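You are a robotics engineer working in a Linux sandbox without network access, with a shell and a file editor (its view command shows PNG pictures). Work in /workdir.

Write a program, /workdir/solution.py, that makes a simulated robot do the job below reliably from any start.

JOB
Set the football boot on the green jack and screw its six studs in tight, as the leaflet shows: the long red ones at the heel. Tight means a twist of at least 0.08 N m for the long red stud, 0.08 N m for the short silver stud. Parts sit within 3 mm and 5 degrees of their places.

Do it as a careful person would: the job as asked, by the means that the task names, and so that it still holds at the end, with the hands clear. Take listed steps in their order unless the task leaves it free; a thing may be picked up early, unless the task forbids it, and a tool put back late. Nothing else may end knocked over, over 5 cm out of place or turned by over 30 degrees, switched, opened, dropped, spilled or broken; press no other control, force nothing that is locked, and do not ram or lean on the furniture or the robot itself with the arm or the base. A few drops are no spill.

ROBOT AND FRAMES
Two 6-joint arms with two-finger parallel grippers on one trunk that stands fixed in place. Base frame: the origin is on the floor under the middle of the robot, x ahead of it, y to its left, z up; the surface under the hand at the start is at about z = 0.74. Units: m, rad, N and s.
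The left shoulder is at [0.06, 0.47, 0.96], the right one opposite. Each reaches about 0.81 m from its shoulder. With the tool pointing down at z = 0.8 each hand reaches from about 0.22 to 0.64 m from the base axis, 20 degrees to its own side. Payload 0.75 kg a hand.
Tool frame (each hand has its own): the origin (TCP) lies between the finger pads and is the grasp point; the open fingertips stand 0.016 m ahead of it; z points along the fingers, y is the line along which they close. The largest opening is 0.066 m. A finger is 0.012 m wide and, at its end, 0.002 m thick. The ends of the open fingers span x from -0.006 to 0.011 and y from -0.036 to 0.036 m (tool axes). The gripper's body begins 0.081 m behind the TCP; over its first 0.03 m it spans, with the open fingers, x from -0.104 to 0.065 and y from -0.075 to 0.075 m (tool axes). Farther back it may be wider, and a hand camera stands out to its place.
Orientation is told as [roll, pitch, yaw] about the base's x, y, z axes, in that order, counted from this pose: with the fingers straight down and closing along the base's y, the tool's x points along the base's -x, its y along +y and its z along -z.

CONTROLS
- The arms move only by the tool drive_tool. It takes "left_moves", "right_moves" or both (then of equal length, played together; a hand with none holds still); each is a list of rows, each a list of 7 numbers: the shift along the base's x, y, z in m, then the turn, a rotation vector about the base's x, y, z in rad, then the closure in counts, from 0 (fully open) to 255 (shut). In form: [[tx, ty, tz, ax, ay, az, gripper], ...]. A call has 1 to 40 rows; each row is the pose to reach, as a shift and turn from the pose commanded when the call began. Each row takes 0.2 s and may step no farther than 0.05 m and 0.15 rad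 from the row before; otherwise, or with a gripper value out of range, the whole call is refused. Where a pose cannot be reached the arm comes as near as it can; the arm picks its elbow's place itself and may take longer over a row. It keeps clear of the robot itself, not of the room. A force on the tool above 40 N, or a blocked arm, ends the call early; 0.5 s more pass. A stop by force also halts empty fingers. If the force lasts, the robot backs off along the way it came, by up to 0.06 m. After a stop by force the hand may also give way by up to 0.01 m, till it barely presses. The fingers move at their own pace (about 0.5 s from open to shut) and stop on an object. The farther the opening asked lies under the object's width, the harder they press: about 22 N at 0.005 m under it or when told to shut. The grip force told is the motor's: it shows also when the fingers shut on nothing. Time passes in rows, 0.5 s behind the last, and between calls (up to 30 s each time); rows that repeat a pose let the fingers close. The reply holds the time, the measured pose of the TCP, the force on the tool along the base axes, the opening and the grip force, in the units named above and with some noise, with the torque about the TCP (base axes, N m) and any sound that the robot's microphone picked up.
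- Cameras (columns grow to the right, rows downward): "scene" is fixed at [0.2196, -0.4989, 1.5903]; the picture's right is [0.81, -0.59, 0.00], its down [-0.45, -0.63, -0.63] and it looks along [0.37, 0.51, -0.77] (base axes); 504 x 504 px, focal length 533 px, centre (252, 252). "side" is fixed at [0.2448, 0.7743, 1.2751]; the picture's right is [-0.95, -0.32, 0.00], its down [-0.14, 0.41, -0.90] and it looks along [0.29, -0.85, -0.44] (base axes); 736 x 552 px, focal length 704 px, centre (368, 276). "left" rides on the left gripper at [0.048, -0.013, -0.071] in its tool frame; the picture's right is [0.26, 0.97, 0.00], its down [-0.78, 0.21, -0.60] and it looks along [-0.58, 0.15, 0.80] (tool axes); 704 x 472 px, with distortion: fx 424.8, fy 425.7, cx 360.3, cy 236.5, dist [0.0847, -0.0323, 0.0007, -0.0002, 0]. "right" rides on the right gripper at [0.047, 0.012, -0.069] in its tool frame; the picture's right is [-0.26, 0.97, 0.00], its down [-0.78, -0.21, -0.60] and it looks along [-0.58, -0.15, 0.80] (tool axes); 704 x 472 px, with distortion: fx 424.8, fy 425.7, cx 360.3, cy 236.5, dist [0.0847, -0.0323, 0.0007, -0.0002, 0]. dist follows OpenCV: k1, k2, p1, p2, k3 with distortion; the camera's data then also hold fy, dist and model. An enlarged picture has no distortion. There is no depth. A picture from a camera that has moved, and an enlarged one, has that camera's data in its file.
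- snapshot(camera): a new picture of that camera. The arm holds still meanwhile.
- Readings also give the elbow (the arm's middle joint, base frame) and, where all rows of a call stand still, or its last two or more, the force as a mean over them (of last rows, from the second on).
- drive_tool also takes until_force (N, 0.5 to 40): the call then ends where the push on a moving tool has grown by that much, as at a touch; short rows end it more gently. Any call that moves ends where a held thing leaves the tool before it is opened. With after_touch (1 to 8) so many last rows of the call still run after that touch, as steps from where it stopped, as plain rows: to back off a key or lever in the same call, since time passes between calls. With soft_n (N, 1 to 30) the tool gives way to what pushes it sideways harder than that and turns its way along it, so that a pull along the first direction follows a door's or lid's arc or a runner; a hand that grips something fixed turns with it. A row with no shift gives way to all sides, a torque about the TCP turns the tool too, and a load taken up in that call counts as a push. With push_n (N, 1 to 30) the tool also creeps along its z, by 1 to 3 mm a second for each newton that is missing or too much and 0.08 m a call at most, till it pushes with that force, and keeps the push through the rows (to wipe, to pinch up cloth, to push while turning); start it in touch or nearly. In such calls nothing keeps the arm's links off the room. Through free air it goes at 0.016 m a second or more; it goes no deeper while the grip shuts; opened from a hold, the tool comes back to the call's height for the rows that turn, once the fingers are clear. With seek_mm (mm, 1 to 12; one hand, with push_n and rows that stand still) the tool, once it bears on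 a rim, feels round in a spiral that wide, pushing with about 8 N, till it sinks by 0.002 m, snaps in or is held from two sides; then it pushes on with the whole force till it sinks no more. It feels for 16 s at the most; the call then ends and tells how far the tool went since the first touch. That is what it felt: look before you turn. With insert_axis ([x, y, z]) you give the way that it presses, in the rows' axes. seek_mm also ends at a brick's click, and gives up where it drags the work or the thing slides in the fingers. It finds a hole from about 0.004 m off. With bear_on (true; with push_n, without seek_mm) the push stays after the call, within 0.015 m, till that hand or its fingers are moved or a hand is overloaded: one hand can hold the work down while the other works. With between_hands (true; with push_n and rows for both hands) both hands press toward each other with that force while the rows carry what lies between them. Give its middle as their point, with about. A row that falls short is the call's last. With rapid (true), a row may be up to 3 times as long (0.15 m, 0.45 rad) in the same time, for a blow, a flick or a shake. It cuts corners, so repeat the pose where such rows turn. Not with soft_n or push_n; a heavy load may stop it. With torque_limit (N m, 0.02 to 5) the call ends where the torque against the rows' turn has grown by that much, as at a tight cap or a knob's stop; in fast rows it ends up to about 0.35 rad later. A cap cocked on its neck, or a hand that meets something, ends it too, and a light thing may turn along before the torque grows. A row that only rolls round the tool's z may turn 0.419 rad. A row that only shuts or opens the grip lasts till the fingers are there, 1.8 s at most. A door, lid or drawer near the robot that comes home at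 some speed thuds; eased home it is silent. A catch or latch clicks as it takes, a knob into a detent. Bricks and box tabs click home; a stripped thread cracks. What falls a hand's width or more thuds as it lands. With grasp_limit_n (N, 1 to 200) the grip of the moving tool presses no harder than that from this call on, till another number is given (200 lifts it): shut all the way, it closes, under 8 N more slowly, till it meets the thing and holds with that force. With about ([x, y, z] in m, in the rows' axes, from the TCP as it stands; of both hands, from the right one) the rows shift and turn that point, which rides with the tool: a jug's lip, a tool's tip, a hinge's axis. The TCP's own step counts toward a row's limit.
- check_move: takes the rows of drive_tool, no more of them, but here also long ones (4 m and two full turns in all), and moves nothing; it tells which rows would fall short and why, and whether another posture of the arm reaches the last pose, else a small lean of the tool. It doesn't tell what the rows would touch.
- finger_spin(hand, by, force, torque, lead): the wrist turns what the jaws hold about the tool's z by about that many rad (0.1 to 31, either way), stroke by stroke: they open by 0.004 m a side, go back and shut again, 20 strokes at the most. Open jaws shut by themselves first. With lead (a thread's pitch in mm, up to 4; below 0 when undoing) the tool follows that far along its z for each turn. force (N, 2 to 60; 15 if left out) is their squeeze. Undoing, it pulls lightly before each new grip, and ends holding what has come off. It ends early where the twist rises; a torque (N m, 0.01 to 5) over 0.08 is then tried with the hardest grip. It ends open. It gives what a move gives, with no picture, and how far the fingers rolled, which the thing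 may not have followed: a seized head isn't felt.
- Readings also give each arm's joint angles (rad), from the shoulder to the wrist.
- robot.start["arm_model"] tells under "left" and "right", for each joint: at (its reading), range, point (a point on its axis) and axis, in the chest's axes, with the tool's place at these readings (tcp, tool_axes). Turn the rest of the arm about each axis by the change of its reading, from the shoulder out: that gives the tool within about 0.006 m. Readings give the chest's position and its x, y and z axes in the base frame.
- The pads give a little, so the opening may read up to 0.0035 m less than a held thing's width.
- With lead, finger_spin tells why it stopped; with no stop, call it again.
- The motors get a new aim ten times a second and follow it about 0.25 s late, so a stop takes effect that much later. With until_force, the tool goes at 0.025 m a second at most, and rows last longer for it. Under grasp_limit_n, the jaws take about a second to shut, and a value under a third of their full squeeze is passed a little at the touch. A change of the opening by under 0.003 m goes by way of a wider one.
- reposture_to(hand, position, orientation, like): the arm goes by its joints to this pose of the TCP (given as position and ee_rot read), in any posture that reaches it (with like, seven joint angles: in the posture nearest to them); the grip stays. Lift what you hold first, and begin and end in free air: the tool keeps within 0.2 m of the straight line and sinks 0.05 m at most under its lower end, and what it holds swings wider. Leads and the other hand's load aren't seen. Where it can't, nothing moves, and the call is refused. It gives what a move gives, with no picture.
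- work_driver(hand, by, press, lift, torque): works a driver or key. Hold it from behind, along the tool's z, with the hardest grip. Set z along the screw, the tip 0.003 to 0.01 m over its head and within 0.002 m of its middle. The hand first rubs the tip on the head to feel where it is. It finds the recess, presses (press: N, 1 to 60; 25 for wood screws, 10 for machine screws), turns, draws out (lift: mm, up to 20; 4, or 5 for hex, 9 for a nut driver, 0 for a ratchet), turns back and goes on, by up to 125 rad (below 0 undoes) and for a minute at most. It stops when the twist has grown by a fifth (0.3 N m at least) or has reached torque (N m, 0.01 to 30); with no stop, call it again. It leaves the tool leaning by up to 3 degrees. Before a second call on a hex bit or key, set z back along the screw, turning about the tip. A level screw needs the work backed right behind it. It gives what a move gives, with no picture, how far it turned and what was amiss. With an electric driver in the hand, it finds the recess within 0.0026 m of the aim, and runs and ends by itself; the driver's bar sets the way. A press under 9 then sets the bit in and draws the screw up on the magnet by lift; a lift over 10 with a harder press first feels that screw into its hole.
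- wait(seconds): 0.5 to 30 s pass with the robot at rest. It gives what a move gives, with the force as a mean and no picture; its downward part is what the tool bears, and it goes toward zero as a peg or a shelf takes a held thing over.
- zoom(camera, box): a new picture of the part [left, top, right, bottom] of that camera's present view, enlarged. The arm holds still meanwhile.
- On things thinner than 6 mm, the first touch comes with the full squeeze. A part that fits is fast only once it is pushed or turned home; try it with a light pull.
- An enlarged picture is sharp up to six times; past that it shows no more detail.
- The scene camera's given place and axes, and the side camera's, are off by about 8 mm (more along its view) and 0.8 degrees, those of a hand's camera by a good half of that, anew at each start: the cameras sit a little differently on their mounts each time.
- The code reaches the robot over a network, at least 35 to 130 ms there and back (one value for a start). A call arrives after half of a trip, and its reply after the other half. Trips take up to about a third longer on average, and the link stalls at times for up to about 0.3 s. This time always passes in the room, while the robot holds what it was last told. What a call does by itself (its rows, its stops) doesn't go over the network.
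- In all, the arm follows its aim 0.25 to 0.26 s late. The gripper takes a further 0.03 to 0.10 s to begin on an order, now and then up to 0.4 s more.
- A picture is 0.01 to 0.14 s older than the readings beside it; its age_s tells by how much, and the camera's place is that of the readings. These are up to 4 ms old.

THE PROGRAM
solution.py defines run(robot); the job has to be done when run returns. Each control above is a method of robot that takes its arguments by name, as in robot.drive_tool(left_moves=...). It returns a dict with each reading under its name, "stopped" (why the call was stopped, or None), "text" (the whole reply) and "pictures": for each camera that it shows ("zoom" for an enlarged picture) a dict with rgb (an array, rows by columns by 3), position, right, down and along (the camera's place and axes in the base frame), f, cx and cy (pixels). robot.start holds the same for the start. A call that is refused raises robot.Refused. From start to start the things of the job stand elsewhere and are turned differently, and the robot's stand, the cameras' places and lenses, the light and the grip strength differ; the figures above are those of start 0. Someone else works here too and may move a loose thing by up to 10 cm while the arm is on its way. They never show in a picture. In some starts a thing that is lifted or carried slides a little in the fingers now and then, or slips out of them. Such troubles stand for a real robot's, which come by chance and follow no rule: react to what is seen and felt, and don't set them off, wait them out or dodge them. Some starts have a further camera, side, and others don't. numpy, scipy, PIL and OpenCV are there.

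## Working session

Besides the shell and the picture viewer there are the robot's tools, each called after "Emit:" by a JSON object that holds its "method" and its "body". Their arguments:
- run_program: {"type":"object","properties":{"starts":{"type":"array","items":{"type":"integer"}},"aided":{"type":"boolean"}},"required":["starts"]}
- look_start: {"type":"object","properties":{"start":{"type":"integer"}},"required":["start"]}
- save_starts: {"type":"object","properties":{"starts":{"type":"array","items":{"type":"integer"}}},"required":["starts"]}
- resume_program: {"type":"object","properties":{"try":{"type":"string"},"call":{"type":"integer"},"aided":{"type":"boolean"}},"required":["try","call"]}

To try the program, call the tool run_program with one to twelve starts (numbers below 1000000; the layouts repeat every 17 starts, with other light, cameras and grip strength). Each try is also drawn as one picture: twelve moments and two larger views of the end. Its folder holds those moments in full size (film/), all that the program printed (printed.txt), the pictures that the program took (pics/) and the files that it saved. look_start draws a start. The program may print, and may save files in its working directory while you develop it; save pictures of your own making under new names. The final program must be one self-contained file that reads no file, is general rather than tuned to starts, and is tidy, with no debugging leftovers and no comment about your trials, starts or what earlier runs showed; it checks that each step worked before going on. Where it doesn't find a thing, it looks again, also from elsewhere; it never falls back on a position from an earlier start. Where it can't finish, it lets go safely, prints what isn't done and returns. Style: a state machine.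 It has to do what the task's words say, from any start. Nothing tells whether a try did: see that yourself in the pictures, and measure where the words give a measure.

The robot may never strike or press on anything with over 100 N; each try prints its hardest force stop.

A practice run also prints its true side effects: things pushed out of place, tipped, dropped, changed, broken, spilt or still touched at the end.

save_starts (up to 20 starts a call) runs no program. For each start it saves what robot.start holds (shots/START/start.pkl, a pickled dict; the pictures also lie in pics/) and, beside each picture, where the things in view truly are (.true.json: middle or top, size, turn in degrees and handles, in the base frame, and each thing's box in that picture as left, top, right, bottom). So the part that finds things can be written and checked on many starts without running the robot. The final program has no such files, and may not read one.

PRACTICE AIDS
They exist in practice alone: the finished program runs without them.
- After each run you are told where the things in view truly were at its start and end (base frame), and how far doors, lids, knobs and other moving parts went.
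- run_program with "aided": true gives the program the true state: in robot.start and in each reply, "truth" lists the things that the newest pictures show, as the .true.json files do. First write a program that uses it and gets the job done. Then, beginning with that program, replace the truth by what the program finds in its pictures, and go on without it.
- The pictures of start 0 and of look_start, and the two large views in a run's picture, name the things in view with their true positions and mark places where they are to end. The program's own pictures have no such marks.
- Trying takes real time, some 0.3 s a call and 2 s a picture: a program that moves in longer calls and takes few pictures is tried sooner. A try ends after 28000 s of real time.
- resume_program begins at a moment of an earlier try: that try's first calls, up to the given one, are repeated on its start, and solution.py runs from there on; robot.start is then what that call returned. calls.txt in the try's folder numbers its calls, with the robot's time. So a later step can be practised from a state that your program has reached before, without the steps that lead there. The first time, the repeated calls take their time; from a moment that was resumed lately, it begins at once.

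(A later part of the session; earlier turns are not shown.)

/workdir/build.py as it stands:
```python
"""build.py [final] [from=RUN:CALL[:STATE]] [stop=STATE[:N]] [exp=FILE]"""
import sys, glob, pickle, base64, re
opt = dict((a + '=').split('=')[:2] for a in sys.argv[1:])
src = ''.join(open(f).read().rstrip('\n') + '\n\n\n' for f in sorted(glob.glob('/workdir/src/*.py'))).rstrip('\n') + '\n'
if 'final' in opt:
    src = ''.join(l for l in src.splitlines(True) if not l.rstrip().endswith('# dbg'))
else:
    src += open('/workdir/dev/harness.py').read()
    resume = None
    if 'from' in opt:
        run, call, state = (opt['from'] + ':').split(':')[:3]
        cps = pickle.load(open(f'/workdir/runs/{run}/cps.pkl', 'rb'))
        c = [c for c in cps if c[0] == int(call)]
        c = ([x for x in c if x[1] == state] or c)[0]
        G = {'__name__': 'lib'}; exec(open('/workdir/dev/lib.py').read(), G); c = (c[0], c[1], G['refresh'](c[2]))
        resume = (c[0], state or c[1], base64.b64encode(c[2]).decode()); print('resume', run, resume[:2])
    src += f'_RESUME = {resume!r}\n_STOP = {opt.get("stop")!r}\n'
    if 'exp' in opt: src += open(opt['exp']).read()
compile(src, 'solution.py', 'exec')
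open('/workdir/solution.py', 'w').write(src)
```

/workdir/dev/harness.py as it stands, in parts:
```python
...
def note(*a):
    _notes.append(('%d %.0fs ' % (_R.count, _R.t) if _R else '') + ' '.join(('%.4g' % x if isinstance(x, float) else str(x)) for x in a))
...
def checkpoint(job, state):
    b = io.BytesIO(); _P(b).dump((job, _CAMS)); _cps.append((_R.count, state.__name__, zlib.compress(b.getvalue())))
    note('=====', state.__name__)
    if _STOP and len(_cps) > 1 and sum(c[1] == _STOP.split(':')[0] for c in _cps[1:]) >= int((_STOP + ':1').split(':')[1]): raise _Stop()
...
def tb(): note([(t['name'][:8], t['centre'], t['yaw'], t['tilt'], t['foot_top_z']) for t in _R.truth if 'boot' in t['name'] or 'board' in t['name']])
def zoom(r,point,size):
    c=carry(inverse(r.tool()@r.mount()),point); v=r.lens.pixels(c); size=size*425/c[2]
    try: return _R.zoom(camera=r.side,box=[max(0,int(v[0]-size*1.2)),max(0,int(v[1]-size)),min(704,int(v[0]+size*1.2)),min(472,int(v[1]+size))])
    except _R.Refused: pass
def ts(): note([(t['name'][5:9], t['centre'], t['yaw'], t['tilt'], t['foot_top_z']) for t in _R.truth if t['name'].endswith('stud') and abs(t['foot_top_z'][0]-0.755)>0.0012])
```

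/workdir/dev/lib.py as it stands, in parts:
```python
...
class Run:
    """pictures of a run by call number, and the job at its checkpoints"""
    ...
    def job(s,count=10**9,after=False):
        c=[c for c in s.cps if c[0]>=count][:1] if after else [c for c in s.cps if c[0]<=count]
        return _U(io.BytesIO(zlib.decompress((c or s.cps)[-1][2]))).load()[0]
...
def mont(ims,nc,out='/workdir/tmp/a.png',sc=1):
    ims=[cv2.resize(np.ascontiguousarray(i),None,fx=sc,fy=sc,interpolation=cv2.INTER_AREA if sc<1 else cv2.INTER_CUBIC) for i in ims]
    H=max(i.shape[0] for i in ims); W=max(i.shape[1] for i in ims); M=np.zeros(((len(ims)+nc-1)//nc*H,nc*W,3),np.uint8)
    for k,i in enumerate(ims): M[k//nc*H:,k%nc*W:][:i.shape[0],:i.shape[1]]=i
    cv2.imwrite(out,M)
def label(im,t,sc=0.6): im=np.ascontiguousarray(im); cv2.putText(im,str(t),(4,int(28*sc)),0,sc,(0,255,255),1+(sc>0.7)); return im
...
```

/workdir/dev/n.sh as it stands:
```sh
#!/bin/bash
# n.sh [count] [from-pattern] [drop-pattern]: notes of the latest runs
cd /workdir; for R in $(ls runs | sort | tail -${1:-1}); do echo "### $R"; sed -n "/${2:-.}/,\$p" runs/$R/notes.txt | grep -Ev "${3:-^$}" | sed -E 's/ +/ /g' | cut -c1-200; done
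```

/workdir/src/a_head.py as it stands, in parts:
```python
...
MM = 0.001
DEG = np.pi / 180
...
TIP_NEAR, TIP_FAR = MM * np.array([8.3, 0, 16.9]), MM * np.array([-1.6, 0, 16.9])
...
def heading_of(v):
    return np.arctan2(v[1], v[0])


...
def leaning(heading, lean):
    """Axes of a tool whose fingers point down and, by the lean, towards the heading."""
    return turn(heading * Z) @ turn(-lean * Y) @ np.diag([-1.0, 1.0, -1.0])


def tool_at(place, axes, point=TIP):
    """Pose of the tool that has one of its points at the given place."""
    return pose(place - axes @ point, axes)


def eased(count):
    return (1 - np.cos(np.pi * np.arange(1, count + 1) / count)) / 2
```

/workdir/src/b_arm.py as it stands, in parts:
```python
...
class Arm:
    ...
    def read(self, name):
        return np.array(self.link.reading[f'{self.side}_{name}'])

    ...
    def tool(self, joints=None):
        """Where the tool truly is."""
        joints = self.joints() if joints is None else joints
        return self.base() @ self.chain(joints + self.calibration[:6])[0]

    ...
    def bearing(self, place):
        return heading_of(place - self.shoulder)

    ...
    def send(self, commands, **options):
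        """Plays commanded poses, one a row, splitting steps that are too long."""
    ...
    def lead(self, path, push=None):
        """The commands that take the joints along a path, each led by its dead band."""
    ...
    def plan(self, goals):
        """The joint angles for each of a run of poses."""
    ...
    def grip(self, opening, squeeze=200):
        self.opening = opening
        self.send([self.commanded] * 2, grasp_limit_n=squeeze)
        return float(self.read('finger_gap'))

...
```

```bash
cd /workdir; dev/n.sh 1 | cut -c1-130
```

```text
### 030_start0
147 241s ===== run
147 241s [-1.56 -5.81 10. 2.72 -0.7 -2.2 ] [-0.88 -2.26 2.29 1.3 0.35 0.02]
148 245s turned 0 [2.69 0.24 7.47] psi -30.3 gap 14.9 21.8 [-9. -9.2 2. ] [ 0.14 -0.07 0.12]
149 245s [(' sil', [0.589, -0.048, 0.904], 160.0, 3, [0.895, 0.914])]
150 246s opened [1.09 1.44 3.61] psi -30.4 gap 26 0.1 [-7.9 -9.6 0. ] [ 0.09 -0.14 0.12]
151 250s back [1.01 0.75 3.46] psi 30.3 gap 26 0.0 [-9.5 -5.7 -0.9] [ 0.03 -0.15 -0.09]
153 255s turned 1 [-0.27 0.84 3.4 ] psi -29.8 gap 14.9 21.8 [-7.5 -8.5 -0.4] [ 0.15 -0.04 0.11]
154 255s [(' sil', [0.586, -0.047, 0.906], 100.0, 0, [0.897, 0.914])]
155 257s opened [0.48 1.09 4.6 ] psi -30.2 gap 26 0.1 [-7.3 -9.5 -1.1] [ 0.07 -0.11 0.13]
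156 260s back [0.95 1.65 3.71] psi 30.2 gap 26 0.1 [-9. -5.7 0.6] [-0.03 -0.19 -0.1 ]
158 266s turned 2 [-0.72 0.46 4.21] psi -30.4 gap 14.9 22.1 [-7.4 -8.4 -0.2] [ 0.14 -0.11 0.09]
159 266s [(' sil', [0.585, -0.048, 0.906], 39.0, 1, [0.897, 0.915])]
160 267s opened [-0.77 0.88 4.24] psi -30.6 gap 26 0.0 [-7.2 -9.7 0.6] [0.21 0.01 0.1 ]
161 271s back [ 0.3 -0.21 3.87] psi 29.9 gap 26 0.0 [-9.8 -5.8 -0.1] [ 0.01 -0.18 -0.1 ]
163 276s turned 3 [-0.84 0.36 3.71] psi -30.3 gap 14.9 21.5 [-5.3 -5.3 0.6] [0.07 0.04 0.01]
164 277s opened [-0.32 0. 4.04] psi -30.5 gap 26 0.1 [-6.4 -6.9 1.2] [ 0.04 0.06 -0.02]
165 281s back [-0.3 -1.59 5.42] psi 29.9 gap 26 0.0 [-10.3 -5.8 -0.1] [ 0.01 -0.19 -0.11]
167 286s turned 4 [ 0.13 -0.01 4.16] psi -30.4 gap 14.9 22.1 [-10.3 -10.3 0.3] [0.24 0. 0.08]
168 286s [(' sil', [0.589, -0.048, 0.904], -81.0, 2, [0.895, 0.913])]
169 287s opened [0.48 0.13 4.63] psi -30.6 gap 26 0.2 [-3.2 -5.5 1.8] [-0.04 0.14 -0.07]
170 291s back [0.82 0.15 3.77] psi 29.8 gap 26 0.1 [-6.6 -4.4 -0.1] [ 0.03 -0.16 -0.03]
172 296s turned 5 [0.03 0.61 3.66] psi -30.3 gap 14.9 21.7 [-8.5 -9.5 0.3] [ 0.19 -0.01 0.1 ]
173 297s opened [-0.28 0.47 3.45] psi -30.3 gap 26 0.1 [-8.6 -8.3 -0.2] [ 0.22 -0.04 0.1 ]
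174 301s back [-1.68 -0.07 4.62] psi 30.2 gap 26 0.0 [-10.1 -5.3 -0.1] [ 0.03 -0.17 -0.11]
176 306s turned 6 [0.5 0.16 3.27] psi -30.6 gap 14.9 22.5 [-10.1 -10.1 1.6] [0.17 0.01 0.07]
177 307s opened [1.23 1.85 4.03] psi -30.3 gap 26 0.2 [0.2 0.9 2. ] [-0.08 0.08 -0.14]
178 311s back [1.11 0.08 3.53] psi 29.9 gap 26 0.1 [-9.7 -6.1 -0.1] [ 0. -0.19 -0.1 ]
180 316s turned 7 [-0.44 0.55 3.08] psi -29.7 gap 14.9 21.8 [-8.2 -8.8 1. ] [ 0.08 -0.2 0.13]
181 318s opened [-0.17 0.64 4.26] psi -30.0 gap 26 0.1 [-6.3 -9.1 -0.4] [ 0.13 -0.12 0.1 ]
182 322s back [ 0.55 -0.39 3.24] psi 30.1 gap 26 0.2 [-10.8 -6. -0.1] [-0.01 -0.15 -0.09]
184 327s turned 8 [-0.72 0.28 2.67] psi -30.0 gap 14.9 22.1 [-7.9 -8.7 -0.6] [ 0.14 -0.26 0.11]
185 327s [(' sil', [0.587, -0.048, 0.904], 39.0, 1, [0.895, 0.913])]
186 329s opened [-0.02 0.74 3.95] psi -30.4 gap 26 0.0 [-2. -1.7 0.8] [-0.1 -0.01 -0.03]
187 332s back [-0.95 0.41 4.1 ] psi 30.2 gap 26 0.0 [-9.5 -4.8 0.1] [-0.03 -0.13 -0.03]
189 338s turned 9 [0.12 0.87 3.7 ] psi -30.5 gap 14.9 22.5 [ -7.3 -10.2 0.4] [0.29 0. 0.08]
190 339s opened [0.66 1.17 4.09] psi -30.4 gap 26 0.0 [-7.7 -9.2 -0.3] [ 0.15 -0.03 0.07]
191 343s back [-0.29 0.04 3.42] psi 30.3 gap 26 0.0 [-10.2 -5.7 0.6] [ 0. -0.18 -0.09]
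193 348s turned 10 [-0.38 0.67 2.79] psi -29.9 gap 14.9 21.9 [-9.2 -8.6 0.6] [ 0.14 -0.01 0.09]
194 349s opened [0.14 0.44 3.21] psi -30.1 gap 26 0.0 [-6. -7. -0.1] [0.08 0.03 0.02]
195 353s back [ 1.33 -0.44 3.86] psi 29.7 gap 26 0.0 [-9.6 -6.1 0.1] [ 0.02 -0.18 -0.09]
197 358s turned 11 [-0.35 0.59 3.36] psi -30.2 gap 14.9 21.5 [-7.8 -9.4 -0.7] [ 0.16 -0.05 0.08]
198 359s opened [-0.28 1.44 3.79] psi -30.3 gap 26 0.1 [-5.6 -6.8 0.4] [ 0.09 -0.11 0.12]
199 363s back [-0.15 1.37 3.86] psi 30.3 gap 26 0.0 [-4.6 -3.2 0.6] [-0.05 -0.14 -0.03]
201 368s turned 12 [-0.54 0.75 3.36] psi -30.3 gap 14.9 22.2 [-8.4 -9.8 1.3] [0.18 0.01 0.09]
202 368s [(' sil', [0.586, -0.047, 0.904], 159.0, 1, [0.895, 0.913])]
203 369s opened [-0.59 0.05 2.4 ] psi -30.4 gap 26 0.0 [-7. -7.7 0.6] [ 0.19 -0.01 0.12]
204 373s back [0.57 0.01 2.8 ] psi 30.0 gap 26 0.1 [-10. -5.6 0.3] [-0.01 -0.16 -0.07]
206 378s turned 13 [-1.03 -0.23 2.47] psi -30.1 gap 14.9 22.1 [-6.3 -8.3 -0.7] [ 0.26 -0.12 0.11]
207 380s opened [-0.43 -0.5 2.83] psi -30.3 gap 26 0.0 [-5.5 -6.9 0.6] [ 0.08 0.08 -0.02]
208 383s back [0.88 0.46 3.41] psi 30.2 gap 26 0.0 [-10.4 -5.4 -0.6] [ 0.09 -0.16 -0.12]
210 388s turned 14 [-1.05 0.22 4.14] psi -30.1 gap 14.9 22.1 [-5.3 -8.2 0.1] [ 0.27 -0.12 0.13]
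211 390s opened [-1.43 0.02 3.99] psi -30.1 gap 26 0.0 [-5.5 -7.8 -0.1] [ 0.18 -0.04 0.1 ]
212 394s back [ 0.19 -0.67 2.99] psi 29.8 gap 26 0.1 [-9.2 -6.6 -0.2] [ 0.04 -0.21 -0.09]
214 399s turned 15 [-0.65 0.56 2.73] psi -30.2 gap 14.9 22.2 [-7.2 -9.6 -1.1] [ 0.21 -0.12 0.1 ]
215 400s opened [-0.56 0.94 2.79] psi -30.4 gap 26 0.1 [-1.9 -2.4 0.9] [0.07 0.07 0. ]
216 404s back [-1.12 -1.28 4.08] psi 30.0 gap 26 0.1 [-10.1 -4.3 0. ] [-0.01 -0.17 -0.12]
218 409s turned 16 [-0.05 -0.24 2.91] psi -30.3 gap 14.9 22.1 [-7.7 -9.9 0.8] [ 0.19 -0.1 0.09]
219 409s [(' sil', [0.589, -0.048, 0.903], -81.0, 2, [0.893, 0.912])]
220 410s opened [-0.26 0.76 1.81] psi -30.5 gap 26 0.1 [-6.6 -7.9 -0.9] [ 0.05 -0.07 0.04]
221 414s back [-0.48 0.16 1.65] psi 30.2 gap 26 0.0 [-9.6 -4.8 -0.8] [ 0.02 -0.14 -0.12]
223 419s turned 17 [-0.64 0.93 1.75] psi -30.3 gap 14.9 21.0 [-0.9 0.4 1.9] [-0.05 0.13 -0.06]
224 420s opened [-0.03 0.67 2.22] psi -30.6 gap 26 0.1 [0.7 0.9 1.5] [-0.07 0.16 -0.06]
225 424s back [ 1.09 -0.53 1.25] psi 30.0 gap 26 0.1 [-10.4 -6.1 0.7] [ 0. -0.18 -0.09]
227 429s turned 18 [-1.72 0.34 0.9 ] psi -30.1 gap 14.9 21.8 [-7.3 -8.4 -1.8] [ 0.21 -0.16 0.14]
228 431s opened [-0.39 1.47 3.81] psi -30.3 gap 26 0.0 [-6.8 -8.8 -0.4] [ 0.18 -0.03 0.12]
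229 434s back [0.11 0.07 3.59] psi 29.9 gap 26 0.1 [-10.3 -6.2 1.2] [ 0.07 -0.17 -0.11]
231 440s turned 19 [-0.66 0.55 3.54] psi -30.4 gap 14.9 22.3 [-8.7 -9.4 1. ] [0.21 0. 0.08]
232 441s opened [-0.37 0.71 2.83] psi -30.1 gap 26 0.0 [-8.2 -8.3 -0.4] [ 0.09 -0.1 0.08]
233 445s back [ 0.21 -0.08 2.06] psi 29.8 gap 26 0.0 [-10.6 -5.8 0.6] [ 0.03 -0.2 -0.09]
235 450s turned 20 [-1.99 0.86 2.31] psi -30.3 gap 14.9 22.5 [-5.3 -6.1 -0.3] [ 0.14 -0.04 0.09]
236 450s [(' sil', [0.586, -0.047, 0.903], 39.0, 0, [0.894, 0.912])]
237 451s opened [-1.49 0.61 2.75] psi -30.4 gap 26 0.1 [-5.2 -7. -0.1] [0.08 0.05 0.05]
238 455s back [-0.99 0.52 3.13] psi 30.1 gap 26 0.1 [-9. -5.8 0.9] [ 0.03 -0.18 -0.13]
240 460s turned 21 [-1.24 1. 3.12] psi -30.3 gap 14.9 22.4 [-7.6 -9.5 1.3] [ 0.2 -0.03 0.05]
241 461s opened [-0.83 1.11 2.85] psi -30.5 gap 26 0.2 [-8.1 -9.3 0.5] [ 0.15 -0.04 0.1 ]
242 465s back [-0.48 0.44 3.45] psi 30.0 gap 26 0.1 [-11. -6. -0.5] [ 0.03 -0.17 -0.09]
244 470s turned 22 [-0.63 1.04 2.74] psi -30.6 gap 14.9 22.4 [-7.7 -8.9 0.1] [ 0.21 -0.07 0.14]
245 471s opened [0.5 1.93 3.5 ] psi -30.3 gap 26 0.1 [-0.4 -0.6 1.6] [-0.08 0.14 -0.07]
246 475s back [-0.99 0.12 3.45] psi 29.9 gap 26 0.1 [-11. -6.3 -0.3] [-0.01 -0.16 -0.07]
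247 476s [(' sil', [0.586, -0.047, 0.903], -81.0, 0, [0.894, 0.912])]
247 476s ===== done
```

```bash
cd /workdir && cat > tmp/x1.py <<'E'
def experiment(job):
    a,r,b=job.left,job.right,job.bench
    S=job.S; off=job.off
    def G(psi,h,o=0): return tool_at(S+h*Z+o,leaning(r.bearing(S)+psi*DEG,42*DEG),TIP_NEAR)
    def w(t): note(t,-r.miss(G(0,0))*1000,'psi %.1f'%((heading_of(r.tool()[:3,1])-np.pi/2-r.bearing(S))/DEG),'gap',r.read('finger_gap')*1000,r.read('grasp_force'),r.read('moment'))
    def sweep(p0,p1,h,n,push=None): r.send(r.lead(r.plan([G(p0+(p1-p0)*s,h,off) for s in [0,*eased(n)]]),push)[0])
    for k in range(7):
        h=2.8*MM
        for p in (30,10,-10):
            sweep(p,p-20,h,4); w('turned %d'%k)
        zoom(a,S+0.006*Z,0.018); ts(); tb()
        r.grip(0.026)
        for _ in range(4):
            sweep(-30,30,h,9)
            miss=r.miss(G(30,h)); off+=0.35*miss
            if np.linalg.norm(miss[:2])<2*MM and abs(miss[2])<2*MM: break
            sweep(30,-30,h,9)
        r.grip(0); w('closed')
    job.off=off; ts()
    checkpoint(job,job.done)
E
python build.py from=030_start0:247 exp=tmp/x1.py
```

```text
resume 030_start0 (247, 'done')
```

Emit:
{"method": "resume_program", "body": {"try": "030_start0", "call": 247, "aided": true}}

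```text
start 0: the program ran to its end; ended at 561 s after 49 calls; force stops 0; side effects: boot stud is still touched; picture: runs/031_start0/film.png
truly, at the start (base frame, m): football boot middle [0.568, 0.277, 0.816], turned -147.0 degrees; long red stud middle [0.53, -0.338, 0.767], turned -119.0 degrees; long red stud middle [0.622, -0.274, 0.767], turned -119.0 degrees; short silver stud middle [0.579, -0.25, 0.764], turned -119.0 degrees; short silver stud middle [0.554, -0.294, 0.764], turned -119.0 degrees; short silver stud middle [0.598, -0.318, 0.764], turned -119.0 degrees; short silver stud middle [0.574, -0.362, 0.764], turned -119.0 degrees; stud block middle [0.576, -0.306, 0.75], turned -119.0 degrees; carrying board middle [0.568, 0.277, 0.787], turned -147.0 degrees
truly, at the end (base frame, m): football boot middle [0.56, -0.02, 0.844], turned 180.0 degrees; long red stud middle [0.53, -0.338, 0.767], turned -119.0 degrees; long red stud middle [0.622, -0.274, 0.767], turned -119.0 degrees; short silver stud middle [0.579, -0.25, 0.764], turned -119.0 degrees; short silver stud middle [0.587, -0.047, 0.902], turned -140.0 degrees; short silver stud middle [0.598, -0.318, 0.764], turned -119.0 degrees; short silver stud middle [0.574, -0.362, 0.764], turned -119.0 degrees; leaflet middle [0.839, -0.111, 0.873], turned -97.0 degrees; stud block middle [0.576, -0.306, 0.75], turned -119.0 degrees; carrying board middle [0.568, 0.277, 0.787], turned -147.0 degrees
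```

```bash
cd /workdir; dev/n.sh 1 | cut -c1-130
```

```text
### 031_start0
247 477s ===== run
248 478s turned 0 [ 0.36 -0.63 2.66] psi 9.9 gap 14.9 21.9 [-0.11 0.22 0.06]
249 480s turned 0 [ 0.18 -0.47 2.39] psi -10.4 gap 14.9 21.9 [ 0.21 -0.08 0.03]
250 482s turned 0 [-0.74 0.3 2.47] psi -30.3 gap 14.9 22.0 [ 0.24 -0.03 0.11]
251 482s [(' sil', [0.587, -0.047, 0.902], -141.0, 1, [0.893, 0.911])]
251 482s [('football', [0.56, -0.02, 0.844], 179.0, 1, [0.789, 0.899]), ('carrying', [0.568, 0.277, 0.787], -147.0, 0, [0.74, 0.83
254 489s closed [0.47 1.17 2.91] psi 30.4 gap 14.9 21.6 [-0.19 0.21 0.14]
255 491s turned 1 [-0.12 0.44 3.15] psi 10.2 gap 14.9 21.9 [0. 0.08 0.08]
256 493s turned 1 [0.18 0.54 3.06] psi -10.2 gap 14.9 22.3 [ 0.19 -0.08 0.02]
257 494s turned 1 [0.17 1.25 2.71] psi -30.4 gap 14.9 22.1 [0.16 0.07 0.08]
258 494s [(' sil', [0.587, -0.047, 0.902], 159.0, 1, [0.894, 0.911])]
258 494s [('football', [0.56, -0.019, 0.844], -180.0, 1, [0.789, 0.898]), ('carrying', [0.568, 0.277, 0.787], -147.0, 0, [0.74, 0.
261 501s closed [ 0.4 -0.54 1.78] psi 30.1 gap 14.9 22.2 [-0.06 0.1 0.03]
262 503s turned 2 [ 0.21 -0.96 2.11] psi 10.1 gap 14.9 22.0 [-0.14 0.3 0.03]
263 505s turned 2 [-0.1 -0.78 1.7 ] psi -10.5 gap 14.9 22.1 [0.18 0.01 0.02]
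264 506s turned 2 [-1.1 0.31 1.43] psi -30.4 gap 14.9 22.4 [ 0.2 -0.03 0.1 ]
265 506s [(' sil', [0.588, -0.047, 0.902], 99.0, 1, [0.893, 0.911])]
265 506s [('football', [0.56, -0.02, 0.844], 179.0, 1, [0.789, 0.899]), ('carrying', [0.568, 0.277, 0.787], -147.0, 0, [0.74, 0.83
268 513s closed [0.31 1.11 3.47] psi 30.5 gap 14.9 22.4 [-0.04 -0.17 -0.05]
269 515s turned 3 [-0.16 1.14 3.53] psi 9.9 gap 14.9 21.9 [-0.02 0.25 0.06]
270 516s turned 3 [0.16 0.63 3.76] psi -10.1 gap 14.9 21.2 [ 0.21 -0.05 0.05]
271 518s turned 3 [-0.08 1.1 3.46] psi -30.5 gap 14.9 21.6 [ 0.19 -0.04 0.11]
272 518s [(' sil', [0.587, -0.047, 0.902], 39.0, 1, [0.893, 0.911])]
272 518s [('football', [0.56, -0.02, 0.844], 180.0, 1, [0.789, 0.898]), ('carrying', [0.568, 0.277, 0.787], -147.0, 0, [0.74, 0.83
275 525s closed [0.18 0.48 1.68] psi 30.1 gap 14.9 22.4 [-0.22 0.23 0.13]
276 526s turned 4 [0.04 0.09 1.46] psi 9.9 gap 14.9 22.0 [-0.12 0.28 0.04]
277 528s turned 4 [-0.16 0.26 1.77] psi -10.7 gap 14.9 22.0 [0.14 0.04 0. ]
278 530s turned 4 [-1.94 0.87 1.59] psi -30.0 gap 14.9 21.8 [ 0.17 -0.05 0.09]
279 530s [(' sil', [0.586, -0.047, 0.902], -20.0, 0, [0.893, 0.911])]
279 530s [('football', [0.56, -0.02, 0.844], -180.0, 0, [0.79, 0.898]), ('carrying', [0.568, 0.277, 0.787], -147.0, 0, [0.74, 0.83
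282 536s closed [-0.95 1.08 2.94] psi 30.2 gap 14.9 22.8 [-0.16 0.17 0.11]
283 538s turned 5 [-1.2 0.7 3.06] psi 10.3 gap 14.9 21.7 [-0.13 0.19 0.05]
284 540s turned 5 [-1.28 0.7 2.82] psi -10.4 gap 14.9 22.0 [ 0.23 -0.12 0.05]
285 542s turned 5 [-1.69 1.2 2.61] psi -30.2 gap 14.9 22.3 [ 0.27 -0.09 0.13]
286 542s [(' sil', [0.585, -0.047, 0.902], -81.0, 0, [0.893, 0.911])]
286 542s [('football', [0.559, -0.02, 0.844], 180.0, 0, [0.79, 0.898]), ('carrying', [0.568, 0.277, 0.787], -147.0, 0, [0.74, 0.83
289 548s closed [-0.03 0.04 2.5 ] psi 30.4 gap 14.9 22.1 [-0.1 0.03 0.01]
290 550s turned 6 [0.17 0.16 2.34] psi 9.9 gap 14.9 22.4 [ 0.05 0.17 -0.01]
291 552s turned 6 [-0.84 0.18 2.58] psi -10.1 gap 14.9 22.1 [-0.06 0.13 -0.05]
292 554s turned 6 [-1.01 1.25 2.38] psi -30.3 gap 14.9 21.9 [ 0.18 -0.05 0.09]
293 554s [(' sil', [0.587, -0.047, 0.902], -141.0, 0, [0.893, 0.911])]
293 554s [('football', [0.56, -0.019, 0.844], -180.0, 0, [0.79, 0.898]), ('carrying', [0.568, 0.277, 0.787], -147.0, 0, [0.74, 0.8
296 561s closed [0.33 0.07 2.66] psi 30.6 gap 14.9 22.0 [-0.03 -0.18 -0.07]
296 561s [(' sil', [0.587, -0.047, 0.902], -140.0, 1, [0.893, 0.911])]
296 561s ===== done
```

```bash
cd /workdir && cat > tmp/t1.py <<'E'
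exec(open('/workdir/dev/lib.py').read())
ims=[]
for n in ('030_start0','031_start0'):
    R=Run(n); keys=set()
    for c,k,r in R.log: 
        keys|=set(r)
        if any(w in r.get('text','') for w in ('crack','click','thud','sound','hear')): print(r.get('count'),r['text'][-300:])
    for c in R.pics:
        i=cv2.imread(R.pics[c][0]); ims.append(label(cv2.resize(i,(400,333),interpolation=cv2.INTER_AREA),c))
print(keys); print(R.log[-1][2]['text'])
mont(ims[:1]+ims[2:3]+ims[4:11]+ims[12:],4)
E
python tmp/t1.py
```

```text
{'text', 'left_moment', 'left_joint angles', 'arm_model', 'right_ee_rot', 'left_position', '5.13 times; it has an f, cx and cy of its own', 'left_ft_force', 'pictures', 'right_finger_gap', '5.12 times; it has an f, cx and cy of its own', 'right_grasp_force', 'left_finger_gap', "right joints allow a turn about the tool's z of", 'left_elbow', 'left_grasp_force', 'right_ft_force', 'time', 'left_ee_rot', 'right_joint angles', 'right_elbow', 'stopped', 'right_moment', 'chest position', 'count', 'truth', 'right_mean force', 'chest axes', '5.07 times; it has an f, cx and cy of its own', 'left_mean force', 'right_position'}
time: 560.8
left_position: [0.5164, -0.0072, 0.9276]
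left_ee_rot: [-0.075, -0.906, -0.548]
left_ft_force: [-0.3, 0.0, -0.3]
left_mean force: [0.16, -0.09, 0.19]
left_moment: [-0.03, 0.0, -0.02]
left_finger_gap: 0.066
left_grasp_force: 0.1
left_joint angles: [0.859, 0.644, 0.0, 1.314, -0.545, 0.332, 0.71]
left_elbow: [0.209, 0.2979, 1.164]
right_position: [0.5856, -0.0509, 0.9245]
right_ee_rot: [-0.047, -0.78, 1.208]
right_ft_force: [-9.4, -5.6, -0.4]
right_mean force: [-9.59, -5.81, 0.42]
right_moment: [-0.03, -0.18, -0.07]
right_finger_gap: 0.0149
right_grasp_force: 22.0
right_joint angles: [0.559, 0.798, 0.0, 0.976, 0.588, 0.768, -0.934]
right_elbow: [0.2769, -0.3339, 1.127]
right joints allow a turn about the tool's z of: [3.84, -2.094]
chest position: [-0.0001, 0.0002, 0.9602]
chest axes: [[1.0, 0.0, 0.0], [0.0, 1.0, 0.0], [0.0, 0.0, 1.0]]
```

View /workdir/tmp/a.png

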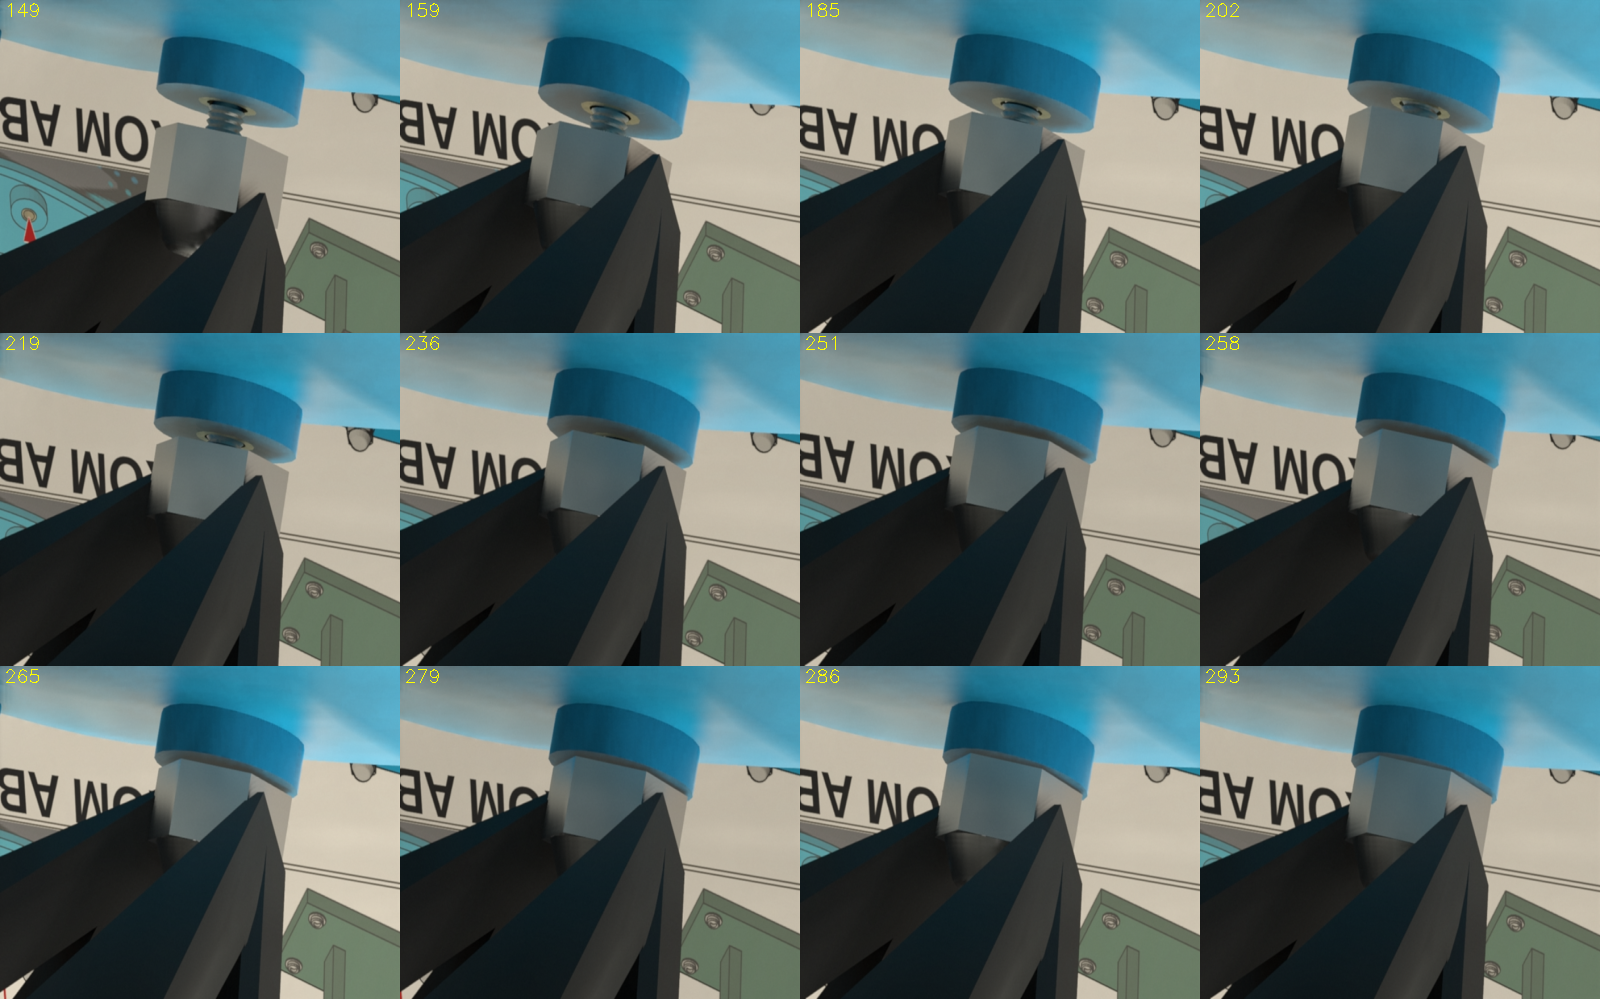

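```bash
cd /workdir && python - <<'E'
s=open('tmp/x1.py').read()
s=s.replace("for k in range(7):","for k in range(13):").replace("        for p in (30,10,-10):","        if k<6: sweep(30,-30,h,9)\n        for p in (30,10,-10)*(k>=6):").replace("zoom(a,S+0.006*Z,0.018); ts(); tb()","if k>=6: zoom(a,S+0.006*Z,0.018); ts()").replace("r.grip(0); w('closed')","r.grip(0)\n        if k>5: w('closed')")
open('tmp/x1.py','w').write(s)
E
python build.py from=030_start0:247 exp=tmp/x1.py
```

```text
resume 030_start0 (247, 'done')
```

Emit:
{"method": "resume_program", "body": {"try": "030_start0", "call": 247, "aided": true}}

```text
start 0: the program ran to its end; ended at 599 s after 60 calls; force stops 0; side effects: none; picture: runs/032_start0/film.png
truly, at the start (base frame, m): football boot middle [0.568, 0.277, 0.816], turned -147.0 degrees; long red stud middle [0.53, -0.338, 0.767], turned -119.0 degrees; long red stud middle [0.622, -0.274, 0.767], turned -119.0 degrees; short silver stud middle [0.579, -0.25, 0.764], turned -119.0 degrees; short silver stud middle [0.554, -0.294, 0.764], turned -119.0 degrees; short silver stud middle [0.598, -0.318, 0.764], turned -119.0 degrees; short silver stud middle [0.574, -0.362, 0.764], turned -119.0 degrees; stud block middle [0.576, -0.306, 0.75], turned -119.0 degrees; carrying board middle [0.568, 0.277, 0.787], turned -147.0 degrees
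truly, at the end (base frame, m): football boot middle [0.56, -0.02, 0.844], turned 178.0 degrees; long red stud middle [0.53, -0.338, 0.767], turned -119.0 degrees; long red stud middle [0.622, -0.274, 0.767], turned -119.0 degrees; short silver stud middle [0.579, -0.25, 0.764], turned -119.0 degrees; short silver stud middle [0.588, -0.049, 0.9], turned 113.0 degrees; short silver stud middle [0.598, -0.318, 0.764], turned -119.0 degrees; short silver stud middle [0.574, -0.362, 0.764], turned -119.0 degrees; leaflet middle [0.839, -0.111, 0.873], turned -97.0 degrees; stud block middle [0.576, -0.306, 0.75], turned -119.0 degrees; carrying board middle [0.568, 0.277, 0.787], turned -147.0 degrees
   ~~~~~~~~~~^^^^^
  File "solution.py", line 1244, in experiment
    sweep(p,p-20,h,4); w('turned %d'%k)
    ~~~~~^^^^^^^^^^^^
  File "solution.py", line 1239, in sweep
    def sweep(p0,p1,h,n,push=None): r.send(r.lead(r.plan([G(p0+(p1-p0)*s,h,off) for s in [0,*eased(n)]]),push)[0])
                                    ~~~~~~^^^^^^^^^^^^^^^^^^^^^^^^^^^^^^^^^^^^^^^^^^^^^^^^^^^^^^^^^^^^^^^^^^^^^^^^
  File "solution.py", line 297, in send
    raise Setback(reply['stopped'])
<run_path>.Setback: stopped in row 5 (right hand): the held thing left the tool; the commanded pose is now the measured one
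```

```bash
cd /workdir; dev/n.sh 1 | cut -c1-130
```

```text
### 032_start0
247 477s ===== run
272 539s turned 6 [-0.14 0.33 1.73] psi 9.8 gap 14.9 21.9 [ 0.01 0.16 -0.01]
273 541s turned 6 [-0.19 0.18 1.6 ] psi -10.3 gap 14.9 22.2 [ 0.22 -0.1 0.03]
274 543s turned 6 [-1.57 1.14 2.03] psi -30.4 gap 14.9 22.0 [-0.01 0.13 -0.07]
275 543s [(' sil', [0.586, -0.047, 0.902], -140.0, 0, [0.893, 0.911])]
278 550s closed [-0.62 0.4 2.98] psi 30.0 gap 14.9 21.8 [-0.08 -0.12 -0.08]
279 551s turned 7 [-1. 0.11 2.99] psi 10.2 gap 14.9 21.7 [-0.06 0.22 0.04]
280 553s turned 7 [-0.62 0.49 2.85] psi -10.4 gap 14.9 22.1 [-0.12 0.27 -0.05]
281 555s turned 7 [-1.2 1.11 2.69] psi -29.9 gap 14.9 22.1 [ 0.17 -0.01 0.08]
282 555s [(' sil', [0.587, -0.047, 0.902], 160.0, 0, [0.893, 0.911])]
285 562s closed [ 0.39 -0.09 2.58] psi 30.1 gap 14.9 22.0 [-0.09 -0.13 -0.07]
286 563s turned 8 [ 0.37 -0.43 2.23] psi 9.7 gap 14.9 22.4 [-0.04 0.3 0.02]
287 565s turned 8 [-0.19 -0.68 2.02] psi -10.1 gap 14.9 21.6 [-0.01 0.14 0.11]
288 567s turned 8 [ 0.41 -1.89 0.74] psi -29.7 gap 15.8 21.9 [ 0.09 -0.17 0.34]
289 567s [(' sil', [0.589, -0.049, 0.9], 113.0, 5, [0.89, 0.909])]
292 574s closed [ 1.94 -0.61 2.81] psi 30.3 gap 16.1 21.9 [-0.04 0.01 0.09]
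293 575s turned 9 [ 1.27 -2.51 2.28] psi 10.0 gap 17 22.1 [-0.09 0.19 0.09]
294 577s turned 9 [ 0.25 -2.27 3.34] psi -10.6 gap 14.9 22.0 [ 0.01 0.15 -0.01]
295 579s turned 9 [-0.73 -1.76 3.28] psi -30.2 gap 15.5 21.6 [ 0.13 -0.04 0.16]
296 579s [(' sil', [0.589, -0.049, 0.9], 113.0, 4, [0.89, 0.909])]
299 586s closed [0.13 0.04 3.68] psi 30.5 gap 16.4 21.7 [-0.02 -0.19 -0.09]
300 587s turned 10 [ 1.16 -0.79 2.98] psi 10.2 gap 17 21.9 [-0.05 0.23 0.08]
301 589s turned 10 [-0.42 0.21 3.77] psi -10.1 gap 15.2 21.7 [ 0.21 -0.02 0.04]
302 591s turned 10 [-0.55 -0.85 3.2 ] psi -29.6 gap 16.1 22.1 [ 0.19 -0.08 0.29]
303 591s [(' sil', [0.588, -0.048, 0.9], 114.0, 3, [0.891, 0.91])]
306 598s closed [ 0.81 -0.58 3.97] psi 30.4 gap 16.1 22.0 [ 0.06 -0.14 0.02]
307 599s STOPPED stopped in row 5 (right hand): the held thing left the tool; the commanded pose is now the measured one
307 599s Traceback (most recent call last):
 File "solution.py", line 1214, in run
 if 'experiment' in globals(): checkpoint(job, job.run); experiment(job)
 ~~~~~~~~~~^^^^^
 File "solution.py", line 1244, in experiment
 sweep(p,p-20,h,4); w('turned %d'%k)
 ~~~~~^^^^^^^^^^^^
 File "solution.py", line 1239, in sweep
 def sweep(p0,p1,h,n,push=None): r.send(r.lead(r.plan([G(p0+(p1-p0)*s,h,off) for s in [0,*eased(n)]]),push)[0])
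 ~~~~~~^^^^^^^^^^^^^^^^^^^^^^^^^^^^^^^^^^^^^^^^^^^^^^^^^^^^^^^^^^^^^^^^^^^^^^^^
 File "solution.py", line 297, in send
 raise Setback(reply['stopped'])
<run_path>.Setback: stopped in row 5 (right hand): the held thing left the tool; the commanded pose is now the measured one
```

```bash
cd /workdir && cat > tmp/t1.py <<'E'
exec(open('/workdir/dev/lib.py').read())
ims=[]
for n in ('032_start0',):
    R=Run(n)
    for c,k,r in R.log: 
        if r.get('count',0)>283 and r.get('truth'): print(r['count'],c,[(t['centre'],t['yaw'],t['tilt'],t['foot_top_z']) for t in r['truth'] if 'boot' in t['name']])
    for c in R.pics:
        i=cv2.imread(R.pics[c][0]); ims.append(label(cv2.resize(i,(400,333),interpolation=cv2.INTER_AREA),c))
fs=sorted(glob.glob('runs/032_start0/film/*')); print(fs[-4:])
for f in fs[-3:]: ims.append(cv2.resize(cv2.imread(f),(400,333),interpolation=cv2.INTER_AREA))
mont(ims,4)
E
python tmp/t1.py
```

```text
284 drive_tool [([0.56, -0.019, 0.844], -180.0, 0, [0.79, 0.898])]
285 drive_tool [([0.56, -0.02, 0.844], 180.0, 1, [0.789, 0.899])]
286 drive_tool [([0.56, -0.02, 0.844], 180.0, 1, [0.789, 0.899])]
287 drive_tool [([0.56, -0.02, 0.844], 179.0, 2, [0.788, 0.899])]
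288 drive_tool [([0.56, -0.02, 0.844], 177.0, 5, [0.786, 0.902])]
289 zoom [([0.56, -0.02, 0.844], 177.0, 5, [0.786, 0.902])]
290 drive_tool [([0.56, -0.02, 0.844], 177.0, 5, [0.786, 0.902])]
291 drive_tool [([0.56, -0.02, 0.844], 177.0, 5, [0.786, 0.902])]
292 drive_tool [([0.56, -0.02, 0.844], 178.0, 3, [0.788, 0.9])]
293 drive_tool [([0.56, -0.02, 0.844], 177.0, 4, [0.787, 0.902])]
294 drive_tool [([0.56, -0.02, 0.844], 178.0, 4, [0.787, 0.902])]
295 drive_tool [([0.56, -0.02, 0.844], 178.0, 4, [0.787, 0.902])]
296 zoom [([0.56, -0.02, 0.844], 178.0, 4, [0.787, 0.902])]
297 drive_tool [([0.559, -0.02, 0.844], 179.0, 2, [0.788, 0.899])]
298 drive_tool [([0.559, -0.02, 0.844], 179.0, 2, [0.788, 0.899])]
299 drive_tool [([0.56, -0.02, 0.844], 179.0, 1, [0.789, 0.899])]
300 drive_tool [([0.56, -0.02, 0.844], 178.0, 3, [0.787, 0.901])]
301 drive_tool [([0.56, -0.02, 0.844], 180.0, 1, [0.789, 0.899])]
302 drive_tool [([0.56, -0.02, 0.844], 178.0, 3, [0.788, 0.9])]
303 zoom [([0.56, -0.02, 0.844], 178.0, 3, [0.788, 0.9])]
304 drive_tool [([0.56, -0.02, 0.844], 178.0, 3, [0.788, 0.9])]
305 drive_tool [([0.56, -0.02, 0.844], 178.0, 3, [0.788, 0.9])]
306 drive_tool [([0.56, -0.02, 0.844], 179.0, 2, [0.788, 0.9])]
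307 drive_tool [([0.56, -0.02, 0.844], 178.0, 4, [0.787, 0.901])]
['runs/032_start0/film/08_586s.png', 'runs/032_start0/film/09_586s.png', 'runs/032_start0/film/10_599s.png', 'runs/032_start0/film/11_599s.png']
```

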